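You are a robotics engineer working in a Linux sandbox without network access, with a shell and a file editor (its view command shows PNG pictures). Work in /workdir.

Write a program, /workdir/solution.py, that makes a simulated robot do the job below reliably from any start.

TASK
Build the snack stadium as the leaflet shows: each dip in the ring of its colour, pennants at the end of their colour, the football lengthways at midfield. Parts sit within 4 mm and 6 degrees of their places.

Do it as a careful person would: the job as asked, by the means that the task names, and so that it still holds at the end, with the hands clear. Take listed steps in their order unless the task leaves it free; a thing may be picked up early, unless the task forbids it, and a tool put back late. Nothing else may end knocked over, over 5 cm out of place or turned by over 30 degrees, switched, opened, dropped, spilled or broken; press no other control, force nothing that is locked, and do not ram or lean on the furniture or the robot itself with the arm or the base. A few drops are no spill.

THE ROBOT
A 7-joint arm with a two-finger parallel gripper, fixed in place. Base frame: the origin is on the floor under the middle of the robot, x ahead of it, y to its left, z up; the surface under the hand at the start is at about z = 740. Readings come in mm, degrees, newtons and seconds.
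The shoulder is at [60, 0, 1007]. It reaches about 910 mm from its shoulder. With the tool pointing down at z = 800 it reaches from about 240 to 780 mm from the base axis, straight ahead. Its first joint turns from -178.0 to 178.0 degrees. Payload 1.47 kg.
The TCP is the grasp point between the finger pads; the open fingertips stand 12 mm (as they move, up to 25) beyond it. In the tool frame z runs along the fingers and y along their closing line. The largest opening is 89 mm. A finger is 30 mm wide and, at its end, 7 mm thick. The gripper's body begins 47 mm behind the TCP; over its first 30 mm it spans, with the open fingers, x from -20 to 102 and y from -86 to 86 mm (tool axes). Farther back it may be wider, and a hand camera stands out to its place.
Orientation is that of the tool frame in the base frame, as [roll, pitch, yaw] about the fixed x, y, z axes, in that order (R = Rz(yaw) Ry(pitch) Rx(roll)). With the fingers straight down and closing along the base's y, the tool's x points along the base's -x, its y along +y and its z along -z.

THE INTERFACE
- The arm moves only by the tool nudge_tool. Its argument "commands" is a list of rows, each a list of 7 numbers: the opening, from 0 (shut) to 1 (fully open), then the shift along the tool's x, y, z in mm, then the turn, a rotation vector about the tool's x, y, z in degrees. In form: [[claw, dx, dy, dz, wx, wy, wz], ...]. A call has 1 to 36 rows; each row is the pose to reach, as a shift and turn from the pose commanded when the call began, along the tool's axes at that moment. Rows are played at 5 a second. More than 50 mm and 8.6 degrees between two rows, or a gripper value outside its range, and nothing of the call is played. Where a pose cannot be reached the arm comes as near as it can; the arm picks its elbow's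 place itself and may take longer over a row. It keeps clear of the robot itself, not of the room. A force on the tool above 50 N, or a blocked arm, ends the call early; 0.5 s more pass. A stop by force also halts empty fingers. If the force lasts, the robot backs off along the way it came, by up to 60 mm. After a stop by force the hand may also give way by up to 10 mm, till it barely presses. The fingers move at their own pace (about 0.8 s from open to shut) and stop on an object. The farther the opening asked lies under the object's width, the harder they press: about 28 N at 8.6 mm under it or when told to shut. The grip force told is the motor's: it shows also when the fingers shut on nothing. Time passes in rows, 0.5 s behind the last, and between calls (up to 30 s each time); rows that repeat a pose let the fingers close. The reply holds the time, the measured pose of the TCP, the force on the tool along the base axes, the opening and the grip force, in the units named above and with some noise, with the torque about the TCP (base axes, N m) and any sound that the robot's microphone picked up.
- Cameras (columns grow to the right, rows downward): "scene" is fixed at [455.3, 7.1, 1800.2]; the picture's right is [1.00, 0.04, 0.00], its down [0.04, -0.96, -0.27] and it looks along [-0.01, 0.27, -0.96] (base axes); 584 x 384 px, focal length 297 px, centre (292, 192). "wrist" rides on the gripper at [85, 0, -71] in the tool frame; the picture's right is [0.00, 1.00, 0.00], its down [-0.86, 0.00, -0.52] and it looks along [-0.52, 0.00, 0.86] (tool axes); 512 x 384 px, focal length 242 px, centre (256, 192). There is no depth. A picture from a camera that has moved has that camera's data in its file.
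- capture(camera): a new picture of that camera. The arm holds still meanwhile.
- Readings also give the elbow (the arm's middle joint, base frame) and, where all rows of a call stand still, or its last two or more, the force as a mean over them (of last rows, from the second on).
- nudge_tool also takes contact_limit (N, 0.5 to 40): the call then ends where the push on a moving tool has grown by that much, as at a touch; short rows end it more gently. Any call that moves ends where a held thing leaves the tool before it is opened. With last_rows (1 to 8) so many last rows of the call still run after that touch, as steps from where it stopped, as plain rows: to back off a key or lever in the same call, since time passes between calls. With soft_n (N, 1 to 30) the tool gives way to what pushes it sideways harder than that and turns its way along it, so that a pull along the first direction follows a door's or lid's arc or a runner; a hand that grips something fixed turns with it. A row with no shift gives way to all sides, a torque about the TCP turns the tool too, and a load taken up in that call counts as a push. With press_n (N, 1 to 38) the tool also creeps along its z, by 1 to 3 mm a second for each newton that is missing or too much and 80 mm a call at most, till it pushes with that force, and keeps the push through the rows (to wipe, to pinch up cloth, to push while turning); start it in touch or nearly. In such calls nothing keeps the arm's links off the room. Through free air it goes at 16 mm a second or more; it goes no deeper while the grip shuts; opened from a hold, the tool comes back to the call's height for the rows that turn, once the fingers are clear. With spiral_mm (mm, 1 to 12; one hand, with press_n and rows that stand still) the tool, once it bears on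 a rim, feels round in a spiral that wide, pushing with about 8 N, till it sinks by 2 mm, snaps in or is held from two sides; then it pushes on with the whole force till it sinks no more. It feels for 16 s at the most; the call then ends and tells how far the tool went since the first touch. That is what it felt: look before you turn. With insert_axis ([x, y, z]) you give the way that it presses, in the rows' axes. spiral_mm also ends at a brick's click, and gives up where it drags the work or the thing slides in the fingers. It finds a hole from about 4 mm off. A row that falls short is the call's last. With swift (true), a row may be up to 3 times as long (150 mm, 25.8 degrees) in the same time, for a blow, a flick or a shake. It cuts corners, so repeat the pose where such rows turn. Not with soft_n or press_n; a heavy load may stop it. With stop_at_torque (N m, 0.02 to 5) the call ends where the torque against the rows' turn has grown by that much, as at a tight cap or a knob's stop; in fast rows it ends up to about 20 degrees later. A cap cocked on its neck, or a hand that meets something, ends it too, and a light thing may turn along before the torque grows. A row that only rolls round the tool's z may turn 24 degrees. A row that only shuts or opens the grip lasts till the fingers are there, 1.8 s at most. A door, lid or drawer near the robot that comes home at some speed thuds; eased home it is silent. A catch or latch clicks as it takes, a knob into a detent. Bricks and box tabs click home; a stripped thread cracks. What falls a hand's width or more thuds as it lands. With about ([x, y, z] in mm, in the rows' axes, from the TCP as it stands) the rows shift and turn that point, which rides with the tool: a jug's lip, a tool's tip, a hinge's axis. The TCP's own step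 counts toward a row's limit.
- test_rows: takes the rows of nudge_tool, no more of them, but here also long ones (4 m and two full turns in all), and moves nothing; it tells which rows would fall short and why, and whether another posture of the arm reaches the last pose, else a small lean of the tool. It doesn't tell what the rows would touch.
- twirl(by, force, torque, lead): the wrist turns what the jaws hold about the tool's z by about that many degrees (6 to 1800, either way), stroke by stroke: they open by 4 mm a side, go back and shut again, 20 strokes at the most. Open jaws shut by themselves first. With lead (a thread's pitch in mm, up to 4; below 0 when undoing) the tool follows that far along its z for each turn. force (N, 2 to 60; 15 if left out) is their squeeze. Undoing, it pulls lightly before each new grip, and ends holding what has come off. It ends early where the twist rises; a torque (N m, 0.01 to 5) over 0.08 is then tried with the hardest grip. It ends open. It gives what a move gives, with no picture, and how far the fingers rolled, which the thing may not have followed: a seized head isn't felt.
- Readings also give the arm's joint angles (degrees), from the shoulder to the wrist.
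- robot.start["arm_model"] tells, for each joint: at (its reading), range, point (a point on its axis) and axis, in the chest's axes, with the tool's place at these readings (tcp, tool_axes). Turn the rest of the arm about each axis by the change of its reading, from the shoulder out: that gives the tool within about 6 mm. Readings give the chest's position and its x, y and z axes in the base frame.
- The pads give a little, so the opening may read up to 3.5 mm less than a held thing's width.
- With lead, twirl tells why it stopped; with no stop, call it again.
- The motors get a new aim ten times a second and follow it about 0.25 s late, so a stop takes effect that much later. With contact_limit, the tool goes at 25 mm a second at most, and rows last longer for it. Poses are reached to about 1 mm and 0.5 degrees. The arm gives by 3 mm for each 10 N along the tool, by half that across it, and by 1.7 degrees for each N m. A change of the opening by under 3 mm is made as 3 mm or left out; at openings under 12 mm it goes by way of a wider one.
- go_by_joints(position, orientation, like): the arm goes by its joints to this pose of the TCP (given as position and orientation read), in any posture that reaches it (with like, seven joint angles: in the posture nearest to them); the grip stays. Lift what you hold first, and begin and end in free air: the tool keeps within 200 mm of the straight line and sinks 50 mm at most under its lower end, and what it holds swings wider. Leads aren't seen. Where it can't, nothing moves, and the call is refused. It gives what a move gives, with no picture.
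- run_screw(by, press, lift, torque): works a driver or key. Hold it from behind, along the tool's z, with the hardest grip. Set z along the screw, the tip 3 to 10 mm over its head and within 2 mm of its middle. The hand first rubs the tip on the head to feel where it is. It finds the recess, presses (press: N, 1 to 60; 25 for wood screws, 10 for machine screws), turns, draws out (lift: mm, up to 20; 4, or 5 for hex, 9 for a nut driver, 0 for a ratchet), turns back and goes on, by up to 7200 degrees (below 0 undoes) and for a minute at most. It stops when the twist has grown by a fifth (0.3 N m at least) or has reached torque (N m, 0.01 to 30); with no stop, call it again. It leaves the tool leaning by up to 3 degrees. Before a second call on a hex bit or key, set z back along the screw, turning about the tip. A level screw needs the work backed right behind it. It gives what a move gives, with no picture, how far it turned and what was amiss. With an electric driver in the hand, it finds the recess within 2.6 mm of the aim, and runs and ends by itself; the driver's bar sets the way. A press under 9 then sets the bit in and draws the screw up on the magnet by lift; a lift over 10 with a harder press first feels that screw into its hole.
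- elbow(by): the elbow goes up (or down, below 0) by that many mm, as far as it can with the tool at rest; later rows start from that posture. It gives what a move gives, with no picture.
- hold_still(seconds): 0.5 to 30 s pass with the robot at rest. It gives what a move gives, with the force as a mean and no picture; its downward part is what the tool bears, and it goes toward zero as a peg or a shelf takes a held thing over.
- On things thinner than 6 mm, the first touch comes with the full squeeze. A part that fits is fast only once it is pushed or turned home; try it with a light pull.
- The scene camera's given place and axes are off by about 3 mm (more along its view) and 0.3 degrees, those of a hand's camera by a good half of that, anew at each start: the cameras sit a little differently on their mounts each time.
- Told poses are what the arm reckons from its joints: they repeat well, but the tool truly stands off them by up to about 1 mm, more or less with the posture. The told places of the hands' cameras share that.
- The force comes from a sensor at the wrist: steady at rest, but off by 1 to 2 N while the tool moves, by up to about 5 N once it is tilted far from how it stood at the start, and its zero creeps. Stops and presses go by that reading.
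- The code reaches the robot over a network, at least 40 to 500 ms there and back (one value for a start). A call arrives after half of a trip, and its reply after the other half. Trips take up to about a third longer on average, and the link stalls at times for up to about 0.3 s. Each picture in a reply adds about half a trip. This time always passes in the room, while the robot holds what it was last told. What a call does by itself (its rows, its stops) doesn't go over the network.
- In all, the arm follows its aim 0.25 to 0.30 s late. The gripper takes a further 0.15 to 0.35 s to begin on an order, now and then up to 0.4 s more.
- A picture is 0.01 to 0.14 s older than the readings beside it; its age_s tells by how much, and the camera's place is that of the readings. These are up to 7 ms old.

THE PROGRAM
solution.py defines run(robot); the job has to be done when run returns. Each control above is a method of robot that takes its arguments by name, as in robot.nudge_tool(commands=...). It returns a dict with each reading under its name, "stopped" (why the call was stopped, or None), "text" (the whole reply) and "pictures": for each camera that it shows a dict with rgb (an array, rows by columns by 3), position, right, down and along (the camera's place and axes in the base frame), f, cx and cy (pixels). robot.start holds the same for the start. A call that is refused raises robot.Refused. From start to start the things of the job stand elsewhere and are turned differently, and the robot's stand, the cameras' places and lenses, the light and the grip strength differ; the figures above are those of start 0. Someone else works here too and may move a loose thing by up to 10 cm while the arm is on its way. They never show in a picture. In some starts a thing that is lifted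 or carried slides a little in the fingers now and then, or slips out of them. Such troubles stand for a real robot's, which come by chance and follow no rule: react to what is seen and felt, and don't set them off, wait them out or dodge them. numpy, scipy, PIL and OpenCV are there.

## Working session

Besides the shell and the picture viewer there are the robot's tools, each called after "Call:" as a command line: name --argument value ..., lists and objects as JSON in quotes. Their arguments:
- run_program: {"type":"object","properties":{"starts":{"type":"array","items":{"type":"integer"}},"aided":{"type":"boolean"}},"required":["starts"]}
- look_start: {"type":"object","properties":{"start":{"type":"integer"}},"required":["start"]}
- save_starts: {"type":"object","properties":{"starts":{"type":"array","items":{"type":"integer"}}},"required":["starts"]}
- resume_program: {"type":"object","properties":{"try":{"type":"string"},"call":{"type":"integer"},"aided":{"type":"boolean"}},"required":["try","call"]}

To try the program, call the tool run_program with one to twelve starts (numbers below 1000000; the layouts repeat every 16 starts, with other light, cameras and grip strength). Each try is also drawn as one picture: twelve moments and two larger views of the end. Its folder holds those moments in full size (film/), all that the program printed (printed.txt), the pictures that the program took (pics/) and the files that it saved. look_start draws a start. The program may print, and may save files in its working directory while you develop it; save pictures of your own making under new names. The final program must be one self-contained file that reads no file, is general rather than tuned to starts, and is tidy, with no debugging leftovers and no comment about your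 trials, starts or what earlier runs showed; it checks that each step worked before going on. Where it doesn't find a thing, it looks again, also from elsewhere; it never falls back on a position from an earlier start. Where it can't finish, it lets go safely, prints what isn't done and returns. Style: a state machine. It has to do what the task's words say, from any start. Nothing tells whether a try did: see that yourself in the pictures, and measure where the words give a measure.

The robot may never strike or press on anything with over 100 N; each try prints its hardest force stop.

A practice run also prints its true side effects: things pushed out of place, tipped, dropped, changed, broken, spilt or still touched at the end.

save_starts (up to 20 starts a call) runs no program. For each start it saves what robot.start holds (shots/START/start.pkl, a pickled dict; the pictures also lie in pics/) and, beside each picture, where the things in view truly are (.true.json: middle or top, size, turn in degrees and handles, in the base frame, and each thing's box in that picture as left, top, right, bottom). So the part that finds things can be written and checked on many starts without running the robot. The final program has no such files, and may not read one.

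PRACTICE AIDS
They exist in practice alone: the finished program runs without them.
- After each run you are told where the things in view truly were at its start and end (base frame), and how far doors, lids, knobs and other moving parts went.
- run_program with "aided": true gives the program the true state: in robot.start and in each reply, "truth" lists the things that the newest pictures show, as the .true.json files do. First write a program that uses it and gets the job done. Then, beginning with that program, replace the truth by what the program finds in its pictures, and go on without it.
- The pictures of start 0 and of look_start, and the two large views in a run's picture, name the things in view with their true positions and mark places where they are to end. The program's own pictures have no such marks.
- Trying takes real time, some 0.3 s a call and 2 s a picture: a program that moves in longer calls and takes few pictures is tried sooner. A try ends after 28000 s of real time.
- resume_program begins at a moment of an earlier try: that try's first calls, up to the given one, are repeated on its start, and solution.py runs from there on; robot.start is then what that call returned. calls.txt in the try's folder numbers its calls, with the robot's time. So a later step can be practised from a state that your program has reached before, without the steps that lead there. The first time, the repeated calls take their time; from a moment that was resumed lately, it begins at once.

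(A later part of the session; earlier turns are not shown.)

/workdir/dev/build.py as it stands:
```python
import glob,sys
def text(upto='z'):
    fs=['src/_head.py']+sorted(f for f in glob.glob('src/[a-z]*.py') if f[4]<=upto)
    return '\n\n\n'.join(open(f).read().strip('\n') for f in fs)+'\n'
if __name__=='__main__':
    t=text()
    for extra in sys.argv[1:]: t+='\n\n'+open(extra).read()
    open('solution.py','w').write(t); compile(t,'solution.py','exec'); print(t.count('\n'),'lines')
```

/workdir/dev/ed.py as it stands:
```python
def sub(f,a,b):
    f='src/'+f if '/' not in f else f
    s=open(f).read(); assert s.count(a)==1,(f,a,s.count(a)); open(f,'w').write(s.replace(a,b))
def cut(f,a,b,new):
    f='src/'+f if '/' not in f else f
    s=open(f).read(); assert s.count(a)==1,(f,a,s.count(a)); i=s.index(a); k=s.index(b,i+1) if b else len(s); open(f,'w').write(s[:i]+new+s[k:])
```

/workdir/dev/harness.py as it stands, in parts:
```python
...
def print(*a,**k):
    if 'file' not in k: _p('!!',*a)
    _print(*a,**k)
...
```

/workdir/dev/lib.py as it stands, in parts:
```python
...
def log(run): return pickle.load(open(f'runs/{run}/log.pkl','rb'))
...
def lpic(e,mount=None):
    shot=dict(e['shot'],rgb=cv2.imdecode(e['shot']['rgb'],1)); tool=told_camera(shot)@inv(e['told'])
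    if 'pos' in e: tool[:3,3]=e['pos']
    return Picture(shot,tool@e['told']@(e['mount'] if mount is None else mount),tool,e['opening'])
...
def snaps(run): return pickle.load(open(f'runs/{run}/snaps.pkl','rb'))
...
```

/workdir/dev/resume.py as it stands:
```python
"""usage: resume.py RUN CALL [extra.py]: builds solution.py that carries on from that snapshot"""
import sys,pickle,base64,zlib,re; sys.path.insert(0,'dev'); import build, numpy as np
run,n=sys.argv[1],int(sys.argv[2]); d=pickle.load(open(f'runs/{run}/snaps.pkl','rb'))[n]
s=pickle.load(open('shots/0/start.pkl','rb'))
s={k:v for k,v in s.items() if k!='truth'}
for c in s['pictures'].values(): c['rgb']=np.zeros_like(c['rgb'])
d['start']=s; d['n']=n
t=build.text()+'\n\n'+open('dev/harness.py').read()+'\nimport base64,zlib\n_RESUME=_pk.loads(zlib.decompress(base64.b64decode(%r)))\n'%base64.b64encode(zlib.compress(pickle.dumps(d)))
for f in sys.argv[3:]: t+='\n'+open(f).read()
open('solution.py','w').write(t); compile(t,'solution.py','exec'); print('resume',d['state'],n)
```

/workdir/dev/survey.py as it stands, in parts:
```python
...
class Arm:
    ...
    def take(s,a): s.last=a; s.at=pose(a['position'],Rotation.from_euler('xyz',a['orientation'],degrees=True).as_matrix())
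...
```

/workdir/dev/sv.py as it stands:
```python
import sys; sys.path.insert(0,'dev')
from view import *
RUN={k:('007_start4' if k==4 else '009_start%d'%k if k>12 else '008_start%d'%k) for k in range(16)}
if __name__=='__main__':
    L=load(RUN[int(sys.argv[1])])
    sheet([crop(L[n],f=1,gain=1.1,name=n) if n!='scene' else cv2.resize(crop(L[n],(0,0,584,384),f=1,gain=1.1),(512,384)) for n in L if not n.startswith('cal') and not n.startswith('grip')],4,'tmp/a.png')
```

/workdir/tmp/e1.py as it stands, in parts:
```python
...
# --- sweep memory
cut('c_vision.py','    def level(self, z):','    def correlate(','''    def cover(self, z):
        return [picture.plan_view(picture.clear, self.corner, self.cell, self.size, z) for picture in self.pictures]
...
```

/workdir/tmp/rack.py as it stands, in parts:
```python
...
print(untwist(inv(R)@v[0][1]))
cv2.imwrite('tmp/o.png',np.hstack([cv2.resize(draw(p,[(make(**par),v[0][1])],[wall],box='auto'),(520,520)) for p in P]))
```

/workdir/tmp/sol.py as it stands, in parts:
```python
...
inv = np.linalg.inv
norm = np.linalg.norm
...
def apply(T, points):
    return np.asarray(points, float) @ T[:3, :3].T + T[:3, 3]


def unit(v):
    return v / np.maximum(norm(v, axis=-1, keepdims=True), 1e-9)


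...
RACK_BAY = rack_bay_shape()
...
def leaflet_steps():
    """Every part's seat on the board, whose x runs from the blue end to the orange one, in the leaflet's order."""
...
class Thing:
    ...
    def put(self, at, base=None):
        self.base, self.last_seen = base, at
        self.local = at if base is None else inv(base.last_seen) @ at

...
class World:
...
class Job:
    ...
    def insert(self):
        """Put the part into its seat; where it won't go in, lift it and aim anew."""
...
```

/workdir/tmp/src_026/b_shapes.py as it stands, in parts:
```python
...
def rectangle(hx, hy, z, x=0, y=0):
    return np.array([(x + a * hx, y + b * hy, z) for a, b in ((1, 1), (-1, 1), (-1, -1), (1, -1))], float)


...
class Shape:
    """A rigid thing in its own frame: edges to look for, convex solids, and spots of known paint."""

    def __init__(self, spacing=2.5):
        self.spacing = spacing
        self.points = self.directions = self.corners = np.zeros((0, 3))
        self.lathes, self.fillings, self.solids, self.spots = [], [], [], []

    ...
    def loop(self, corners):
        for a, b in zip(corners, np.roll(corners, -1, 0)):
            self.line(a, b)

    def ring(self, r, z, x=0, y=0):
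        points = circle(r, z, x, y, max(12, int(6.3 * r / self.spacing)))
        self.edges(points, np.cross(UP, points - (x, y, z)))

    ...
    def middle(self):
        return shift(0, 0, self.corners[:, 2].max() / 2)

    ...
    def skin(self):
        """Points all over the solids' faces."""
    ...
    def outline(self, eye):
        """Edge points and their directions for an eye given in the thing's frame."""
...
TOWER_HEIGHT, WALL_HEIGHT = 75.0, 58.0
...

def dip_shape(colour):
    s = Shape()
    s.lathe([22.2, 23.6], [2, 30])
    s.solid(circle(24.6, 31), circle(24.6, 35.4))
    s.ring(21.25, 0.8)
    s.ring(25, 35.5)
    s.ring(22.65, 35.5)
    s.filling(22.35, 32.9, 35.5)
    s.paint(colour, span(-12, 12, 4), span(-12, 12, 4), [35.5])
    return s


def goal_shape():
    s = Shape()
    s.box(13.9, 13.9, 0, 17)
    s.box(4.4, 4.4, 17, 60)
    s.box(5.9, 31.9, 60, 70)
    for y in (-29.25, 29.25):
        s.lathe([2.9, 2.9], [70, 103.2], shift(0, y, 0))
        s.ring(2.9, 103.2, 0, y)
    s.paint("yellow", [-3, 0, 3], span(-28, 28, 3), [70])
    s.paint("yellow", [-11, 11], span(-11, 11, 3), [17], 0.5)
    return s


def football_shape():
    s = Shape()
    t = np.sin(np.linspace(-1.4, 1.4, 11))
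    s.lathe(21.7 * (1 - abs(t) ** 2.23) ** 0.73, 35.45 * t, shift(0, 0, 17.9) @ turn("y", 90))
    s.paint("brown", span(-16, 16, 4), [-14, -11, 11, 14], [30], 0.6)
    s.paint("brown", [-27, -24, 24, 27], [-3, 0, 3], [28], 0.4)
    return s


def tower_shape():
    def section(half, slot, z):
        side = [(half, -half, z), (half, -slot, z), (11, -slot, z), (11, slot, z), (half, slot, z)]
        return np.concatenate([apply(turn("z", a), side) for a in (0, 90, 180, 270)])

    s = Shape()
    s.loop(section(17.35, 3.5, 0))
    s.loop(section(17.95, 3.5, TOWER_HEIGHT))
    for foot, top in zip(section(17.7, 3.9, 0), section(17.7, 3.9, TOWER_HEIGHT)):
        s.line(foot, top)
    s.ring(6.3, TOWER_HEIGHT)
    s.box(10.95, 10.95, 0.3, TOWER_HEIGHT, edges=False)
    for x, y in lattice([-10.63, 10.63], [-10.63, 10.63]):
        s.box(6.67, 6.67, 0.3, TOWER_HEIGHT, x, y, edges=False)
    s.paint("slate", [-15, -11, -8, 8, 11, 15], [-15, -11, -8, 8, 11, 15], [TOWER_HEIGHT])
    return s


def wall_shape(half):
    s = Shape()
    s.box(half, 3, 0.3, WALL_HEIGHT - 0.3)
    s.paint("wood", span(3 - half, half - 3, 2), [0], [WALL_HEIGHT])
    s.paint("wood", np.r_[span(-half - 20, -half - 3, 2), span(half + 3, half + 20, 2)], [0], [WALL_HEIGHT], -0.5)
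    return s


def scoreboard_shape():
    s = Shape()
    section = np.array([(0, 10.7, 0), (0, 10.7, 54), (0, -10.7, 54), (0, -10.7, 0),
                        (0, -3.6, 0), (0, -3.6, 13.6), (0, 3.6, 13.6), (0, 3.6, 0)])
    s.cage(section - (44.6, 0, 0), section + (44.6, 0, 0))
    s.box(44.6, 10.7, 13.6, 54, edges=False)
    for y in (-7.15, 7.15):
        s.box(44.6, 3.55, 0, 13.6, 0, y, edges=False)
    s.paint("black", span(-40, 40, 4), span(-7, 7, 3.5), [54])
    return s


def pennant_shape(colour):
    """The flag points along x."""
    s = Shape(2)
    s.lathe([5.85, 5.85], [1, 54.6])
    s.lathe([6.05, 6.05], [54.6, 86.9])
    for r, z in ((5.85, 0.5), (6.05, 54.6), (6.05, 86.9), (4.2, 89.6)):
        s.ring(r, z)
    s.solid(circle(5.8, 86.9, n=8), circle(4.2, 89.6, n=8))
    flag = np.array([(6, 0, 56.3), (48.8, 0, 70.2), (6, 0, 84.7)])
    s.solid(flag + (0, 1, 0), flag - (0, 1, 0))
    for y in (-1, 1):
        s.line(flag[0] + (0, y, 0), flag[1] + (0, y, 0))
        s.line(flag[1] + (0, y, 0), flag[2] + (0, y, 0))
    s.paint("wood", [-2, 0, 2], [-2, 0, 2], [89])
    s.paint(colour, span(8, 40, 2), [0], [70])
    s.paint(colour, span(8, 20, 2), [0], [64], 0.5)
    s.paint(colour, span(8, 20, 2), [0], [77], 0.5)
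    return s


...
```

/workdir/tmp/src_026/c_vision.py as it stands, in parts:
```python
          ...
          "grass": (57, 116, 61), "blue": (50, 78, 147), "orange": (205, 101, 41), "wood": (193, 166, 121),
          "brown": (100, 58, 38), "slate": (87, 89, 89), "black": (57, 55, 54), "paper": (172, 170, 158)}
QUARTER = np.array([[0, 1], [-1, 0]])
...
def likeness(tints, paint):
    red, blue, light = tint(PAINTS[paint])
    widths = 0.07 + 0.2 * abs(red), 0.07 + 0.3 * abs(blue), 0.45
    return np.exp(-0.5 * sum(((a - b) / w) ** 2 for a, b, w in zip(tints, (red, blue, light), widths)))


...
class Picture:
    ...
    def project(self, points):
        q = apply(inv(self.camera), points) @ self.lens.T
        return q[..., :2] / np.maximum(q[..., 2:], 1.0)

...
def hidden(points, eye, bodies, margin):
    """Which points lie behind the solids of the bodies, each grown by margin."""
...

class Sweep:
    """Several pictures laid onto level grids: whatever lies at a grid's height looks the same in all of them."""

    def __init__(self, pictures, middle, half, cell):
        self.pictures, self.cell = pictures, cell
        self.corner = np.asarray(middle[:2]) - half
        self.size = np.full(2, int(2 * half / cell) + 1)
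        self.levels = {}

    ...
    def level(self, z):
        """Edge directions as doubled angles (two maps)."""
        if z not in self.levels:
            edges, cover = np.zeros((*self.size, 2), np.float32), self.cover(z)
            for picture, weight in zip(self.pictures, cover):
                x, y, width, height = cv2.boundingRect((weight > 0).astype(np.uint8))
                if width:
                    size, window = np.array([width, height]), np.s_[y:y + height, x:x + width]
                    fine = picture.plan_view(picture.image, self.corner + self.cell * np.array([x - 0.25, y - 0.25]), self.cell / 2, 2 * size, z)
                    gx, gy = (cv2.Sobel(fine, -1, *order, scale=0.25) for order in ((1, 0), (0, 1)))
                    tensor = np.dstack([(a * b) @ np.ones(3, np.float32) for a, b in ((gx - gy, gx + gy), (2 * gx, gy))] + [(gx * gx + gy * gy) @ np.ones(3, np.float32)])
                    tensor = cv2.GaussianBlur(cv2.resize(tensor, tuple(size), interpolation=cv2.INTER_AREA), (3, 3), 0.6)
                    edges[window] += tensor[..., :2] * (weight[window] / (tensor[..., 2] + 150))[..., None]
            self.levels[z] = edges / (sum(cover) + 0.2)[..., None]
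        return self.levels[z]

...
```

```bash
cd /workdir; cat > tmp/c1.py <<'E'
_SEED=3; _WHICH={'wall':4}; _FRAC=(.05,.6); _TILT=.0
E
python dev/resume.py 026_start10 277 tmp/c1.py tmp/drop1.py; cat > tmp/dv.py <<'E'
import sys; sys.path.insert(0,'dev')
from lib import *
# one row of raw crops per drop
rows=[]
for run in sys.argv[1:]:
    L=log(run)
    for d in sorted({e['drop'] for e in L if 'drop' in e}):
        E=[e for e in L if e.get('drop')==d]; r=[cv2.resize(np.clip(lpic(e).image[...,::-1]*1.2,0,255).astype(np.uint8),(320,240),interpolation=cv2.INTER_AREA) for e in E]
        cv2.putText(r[0],'%s %d %s'%(run[:3],d,E[0]['things'][E[0]['cur']][0]),(3,15),0,.5,(0,255,255),1)
        rows.append(np.hstack(r+[r[0]*0]*(5-len(r))))
cv2.imwrite('tmp/o.png',np.vstack(rows))
E
python tmp/dv.py 028_start8
```

```text
resume choose 277
```

View /workdir/tmp/o.png

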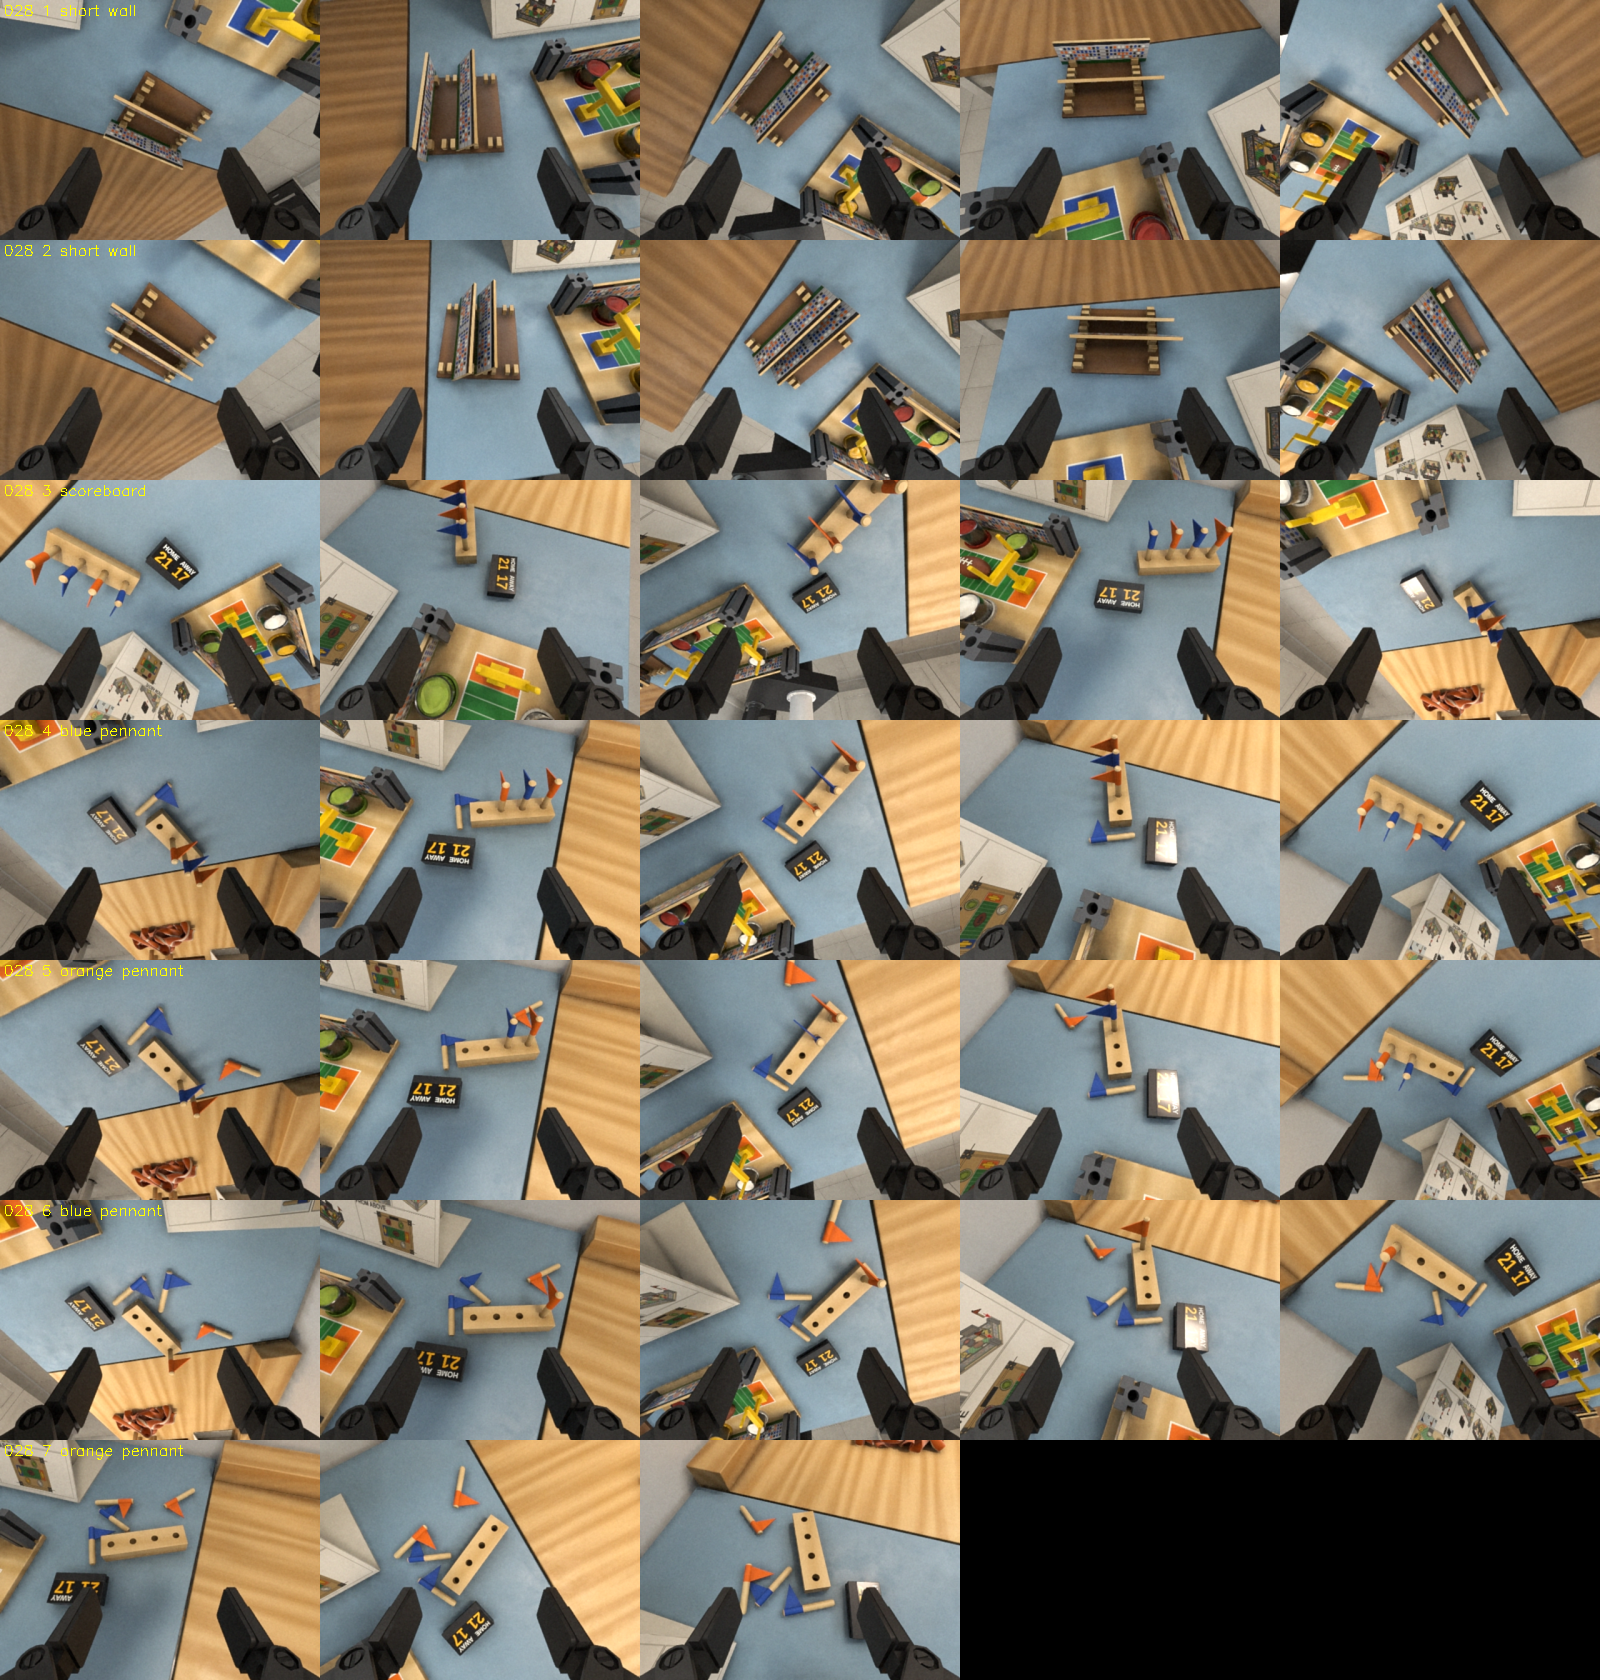

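Call:
resume_program --try "026_start10" --call 277 --aided true

```text
start 10: the program ran to its end; ended at 722 s after 116 calls; force stops 0; side effects: none; picture: runs/029_start10/film.png
truly, at the start (base frame, mm): stadium field middle [343.0, 400.0, 761.0], turned -45.0 degrees; corner tower middle [153.0, 502.0, 778.0], turned -34.0 degrees; corner tower middle [155.0, 349.0, 778.0], turned -16.0 degrees; corner tower middle [303.0, 657.0, 778.0], turned 26.0 degrees; corner tower middle [467.0, 559.0, 778.0], turned 14.0 degrees; long stadium wall middle [140.0, 618.0, 777.0], turned 53.0 degrees; long stadium wall middle [108.0, 643.0, 777.0], turned 53.0 degrees; short stadium wall middle [76.0, 667.0, 777.0], turned 53.0 degrees; short stadium wall middle [44.0, 691.0, 777.0], turned 53.0 degrees; salsa dip middle [517.0, 240.0, 758.0], turned -142.0 degrees; guacamole dip middle [419.0, 159.0, 758.0], turned -39.0 degrees; queso dip middle [560.0, 183.0, 758.0], turned -39.0 degrees; sour cream dip middle [515.0, 87.0, 758.0], turned -23.0 degrees; goal post middle [618.0, 434.0, 792.0], turned 154.0 degrees; goal post middle [518.0, 478.0, 792.0], turned 96.0 degrees; scoreboard middle [629.0, 115.0, 767.0], turned 178.0 degrees
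truly, at the end (base frame, mm): stadium field middle [343.0, 400.0, 761.0], turned -45.0 degrees; corner tower middle [371.0, 215.0, 789.0], turned -45.0 degrees; corner tower middle [527.0, 371.0, 789.0], turned -45.0 degrees; corner tower middle [314.0, 583.0, 789.0], turned 45.0 degrees; corner tower middle [159.0, 428.0, 789.0], turned 45.0 degrees; long stadium wall middle [139.0, 617.0, 777.0], turned 53.0 degrees; long stadium wall middle [242.0, 529.0, 769.0], turned 74.0 degrees; short stadium wall middle [77.0, 667.0, 777.0], turned 53.0 degrees; short stadium wall middle [18.0, 711.0, 756.0], turned 53.0 degrees; salsa dip middle [352.0, 496.0, 770.0], turned -52.0 degrees; guacamole dip middle [440.0, 409.0, 770.0], turned 21.0 degrees; queso dip middle [248.0, 391.0, 770.0], turned -71.0 degrees; sour cream dip middle [335.0, 304.0, 770.0], turned 19.0 degrees; goal post middle [265.0, 478.0, 805.0], turned 135.0 degrees; goal post middle [423.0, 320.0, 804.0], turned 135.0 degrees; scoreboard middle [629.0, 115.0, 767.0], turned 178.0 degrees
Not done: the long wall at (0, 110) on the board
Not done: the long wall at (0, -110) on the board
Not done: the scoreboard at (0, 110) on the board
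Not done: the blue pennant at (-150, 110) on the board
Not done: the orange pennant at (150, 110) on the board
Not done: the orange pennant at (150, -110) on the board
Not done: the blue pennant at (-150, -110) on the board
```

```bash
cd /workdir; python tmp/dv.py 027_start8; cp tmp/o.png tmp/o27.png; python - <<'E'
import cv2
a=cv2.imread('/workdir/tmp/o27.png'); cv2.imwrite('/workdir/tmp/o27.png',cv2.resize(a,None,fx=.8,fy=.8,interpolation=cv2.INTER_AREA))
E
```

```text
(no output)
```

View /workdir/tmp/o27.png

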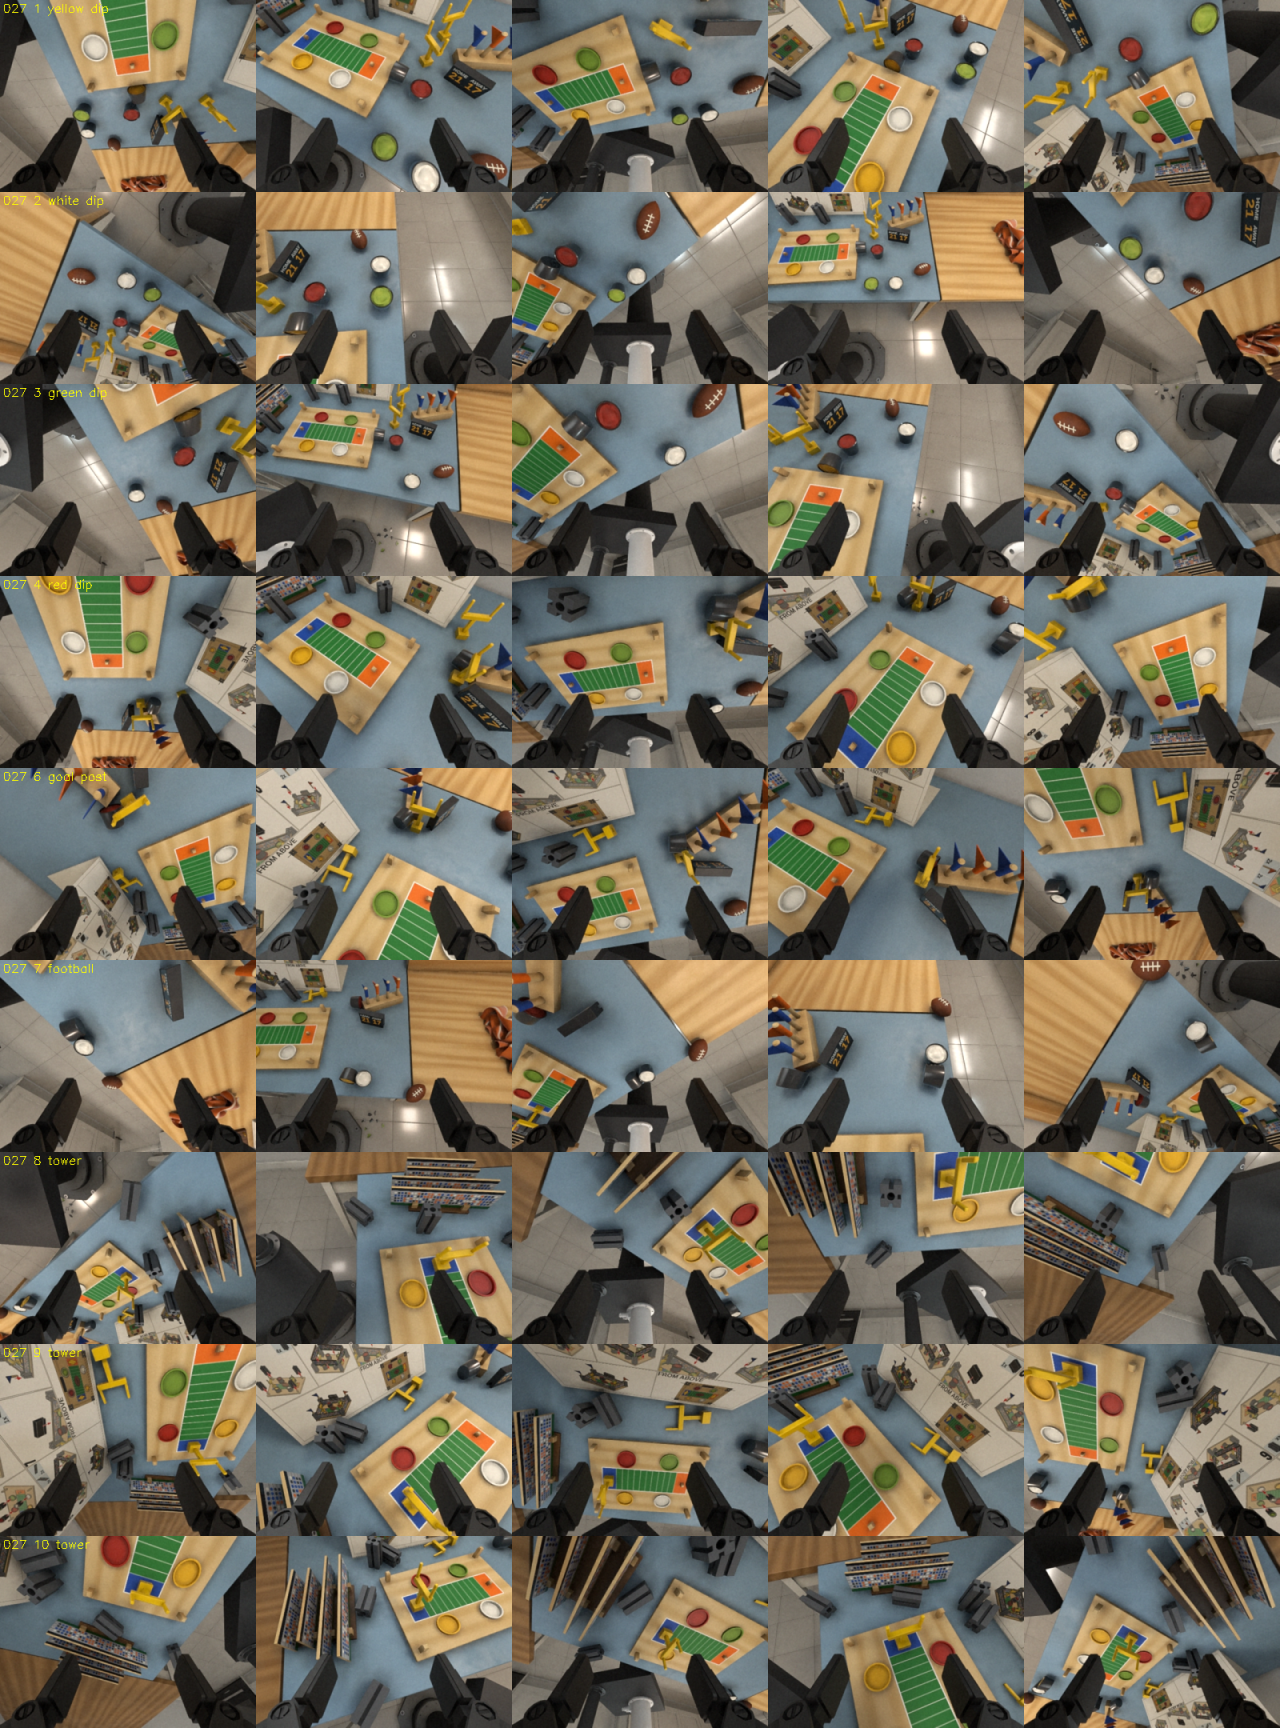

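```bash
cd /workdir; PYTHONPATH=dev python - <<'E'
from ed import *
sub('b_shapes.py','''    def __init__(self, spacing=2.5):
        self.spacing = spacing
''','''    def __init__(self, spacing=2.5, **coats):
        """Coats name the paints of its surface, each with the height where it begins."""
        self.spacing, self.coats = spacing, coats
''')
sub('b_shapes.py','''def dip_shape(colour):
    s = Shape()''','''def dip_shape(colour):
    s = Shape(slate=0, **{colour: 35})''')
sub('b_shapes.py','''def goal_shape():
    s = Shape()''','''def goal_shape():
    s = Shape(yellow=0)''')
sub('b_shapes.py','''def football_shape():
    s = Shape()''','''def football_shape():
    s = Shape(brown=0)''')
sub('b_shapes.py','''    s = Shape()
    s.loop(section(17.35''','''    s = Shape(slate=0)
    s.loop(section(17.35''')
sub('b_shapes.py','''    s.ring(6.3, TOWER_HEIGHT)
''','''    s.ring(6.3, TOWER_HEIGHT)
    s.loop(rectangle(6.5, 6.5, 0))
''')
sub('b_shapes.py','''def wall_shape(half):
    s = Shape()''','''def wall_shape(half):
    s = Shape(grass=0, crowd=9, black=51, wood=57)''')
sub('b_shapes.py','''def scoreboard_shape():
    s = Shape()''','''def scoreboard_shape():
    s = Shape(black=0)''')
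sub('b_shapes.py','''    s = Shape(2)
''','''    s = Shape(2, wood=0, **{colour: 55})
''')
sub('c_vision.py','"paper": (172, 170, 158)}','"paper": (172, 170, 158),\n          "crowd": (150, 147, 145)}')
open('src/e_hunt.py','w').write('''# ---------------------------------------------------------------- finding a part that has tumbled

VIEWPOINTS = unit(np.array([(np.sqrt(1 - z * z) * np.cos(2.4 * k), np.sqrt(1 - z * z) * np.sin(2.4 * k), z)
                            for k, z in enumerate(np.linspace(-0.995, 0.995, 200))], np.float32))
EDGE_POINTS, COAT_POINTS = 40, 24


@lru_cache(None)
def aspects(shape):
    """What shows of the thing from each of the viewpoints: edge points, the same moved along their edges, and coated spots."""
    random, points, coats = np.random.default_rng(0), [], []
    for direction in VIEWPOINTS:
        eye = shape.middle[:3, 3] + 330 * direction
        edges, along = shape.outline(eye)
        shown = np.flatnonzero(~hidden(edges, eye, [(shape, np.eye(4))], -0.2) & (abs(along @ direction) < 0.9))
        shown = shown[np.linspace(0, len(shown) - 1, EDGE_POINTS).astype(int)]
        around = unit(np.cross(direction, np.eye(3)))[:, None] * np.array([-1.5, 1.5])[:, None]
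        inner = np.all([hidden(shape.skin + side - 200 * direction, eye + 1e4 * direction, [(shape, np.eye(4))], 0) for side in around.reshape(-1, 3)], 0)
        front = ~hidden(shape.skin, eye, [(shape, np.eye(4))], -0.2)
        weights = front * (0.05 + inner)
        spots = shape.skin[random.choice(len(weights), COAT_POINTS, p=weights / weights.sum())]
        points.append(np.r_[edges[shown], edges[shown] + along[shown], spots])
        coats.append(np.searchsorted(list(shape.coats.values())[1:], spots[:, 2]))
    return np.pad(points, ((0, 0), (0, 0), (0, 1)), constant_values=1).transpose(0, 2, 1).astype(np.float32), np.array(coats)


class Hunt:
    """Rates many poses of one thing at once, by its edges and its coats in several pictures."""

    def __init__(self, shape, pictures, known):
        self.shape, self.pictures, self.layers = shape, pictures, []
        for picture in pictures:
            free = picture.clear.copy()
            for other, at in known:
                for corners, _ in other.solids:
                    if apply(inv(picture.camera) @ at, corners)[:, 2].min() > 20:
                        cv2.fillConvexPoly(free, cv2.convexHull(picture.project(apply(at, corners)).round().astype(np.int32)), 0)
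            free = cv2.erode(free, np.ones((3, 3)))
            tensor = edge_tensor(picture.image)
            edges = tensor[..., :2] * (free / (cv2.GaussianBlur(tensor[..., 2], (0, 0), 1) + 150))[..., None]
            coats = [likeness(picture.tints, paint) * free for paint in shape.coats]
            self.layers.append(np.dstack([free, edges, *coats]).astype(np.float32))

    def focus(self, blur):
        self.maps = [cv2.GaussianBlur(layers, (0, 0), blur).reshape(-1, layers.shape[2]) for layers in self.layers]

    def rate(self, poses):
        points, coats = aspects(self.shape)
        poses, n = poses.astype(np.float32), EDGE_POINTS
        middles = (poses @ self.shape.middle[:, 3].astype(np.float32))[:, :3]
        edge, coat, seen = np.zeros((3, len(poses)), np.float32)
        for picture, maps in zip(self.pictures, self.maps):
            aspect = (((picture.eye.astype(np.float32) - middles)[:, None] @ poses[:, :3, :3])[:, 0] @ VIEWPOINTS.T).argmax(1)
            q = (picture.lens @ inv(picture.camera)[:3]).astype(np.float32) @ poses @ points[aspect]
            u, v = (q[:, k] / np.maximum(q[:, 2], 1) for k in (0, 1))
            du, dv = u[:, n:2 * n] - u[:, :n], v[:, n:2 * n] - v[:, :n]
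            height, width = picture.clear.shape
            cells = ((v + 0.5).clip(0, height - 1).astype(np.int32) * width + (u + 0.5).clip(0, width - 1).astype(np.int32)) * maps.shape[1]
            free, cosine, sine = (maps.take(cells[:, :n] + k) for k in range(3))
            edge += (((dv * dv - du * du) * cosine - 2 * du * dv * sine) / (du * du + dv * dv + 1e-6)).mean(1)
            coat += maps.take(cells[:, 2 * n:] + 3 + coats[aspect]).mean(1)
            seen += free.mean(1)
        return edge.clip(0) * (coat + 0.05 * seen) / (seen + 1) ** 2
''')
cut('c_vision.py','                    gx, gy = (cv2.Sobel','                    edges[window]','''                    tensor = cv2.GaussianBlur(cv2.resize(edge_tensor(fine), tuple(size), interpolation=cv2.INTER_AREA), (3, 3), 0.6)
''')
sub('c_vision.py','class Sweep:','''def edge_tensor(image):
    """Each pixel's slope of colour: its direction as a doubled angle (two maps) and its squared strength."""
    gx, gy = (cv2.Sobel(image, -1, *order, scale=0.25) for order in ((1, 0), (0, 1)))
    return np.dstack([part @ np.ones(3, np.float32) for part in (gx * gx - gy * gy, 2 * gx * gy, gx * gx + gy * gy)])


class Sweep:''')
E
cat > tmp/hc.py <<'E'
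import sys; sys.path.insert(0,'dev')
from lib import *
def cases(runs=('027_start8','028_start8','029_start10')):
    for run in runs:
        L=log(run)
        for d in sorted({e['drop'] for e in L if 'drop' in e}):
            E=[e for e in L if e.get('drop')==d]; e=E[0]
            W=World(leaflet_steps(),np.array([400,350,e['table']])); W.ground=list(snaps(run).values())[0]['ground']; W.rack=[(RACK_BAY,T) for T in e['rack']]
            for t,(n,T,_) in zip(W.things,e['things']):
                if T is not None: t.put(T)
            t=W.things[e['cur']]; t.last_seen=e['last']
            tr={(q['name'],round(q['centre'][0]/5),round(q['centre'][1]/5)):q for x in E for q in x['truth'] or []}
            known=[(o.at@o.shape.middle)[:3,3] for o in W.things if o.at is not None]
            tr=[q for q in tr.values() if t.kind.name.split()[-1] in q['name'] and min(norm(q['centre'][:2]-k[:2]) for k in known)>8]
            yield '%s.%d'%(run[:3],d),W,t,E,tr
if __name__=='__main__':
    for name,W,t,E,tr in cases(): print(name,t.kind.name,len(E),t.last_seen[:3,3].round(),[(q['name'],q['centre'].round(),q.get('tilt'),q['yaw']) for q in tr])
E
python tmp/hc.py
```

```text
Traceback (most recent call last):
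  File "/workdir/tmp/hc.py", line 17, in <module>
    for name,W,t,E,tr in cases(): print(name,t.kind.name,len(E),t.last_seen[:3,3].round(),[(q['name'],q['centre'].round(),q.get('tilt'),q['yaw']) for q in tr])
                                                                                                      ^^^^^^^^^^^^^^^^^
AttributeError: 'list' object has no attribute 'round'. Did you mean: 'count'?
```

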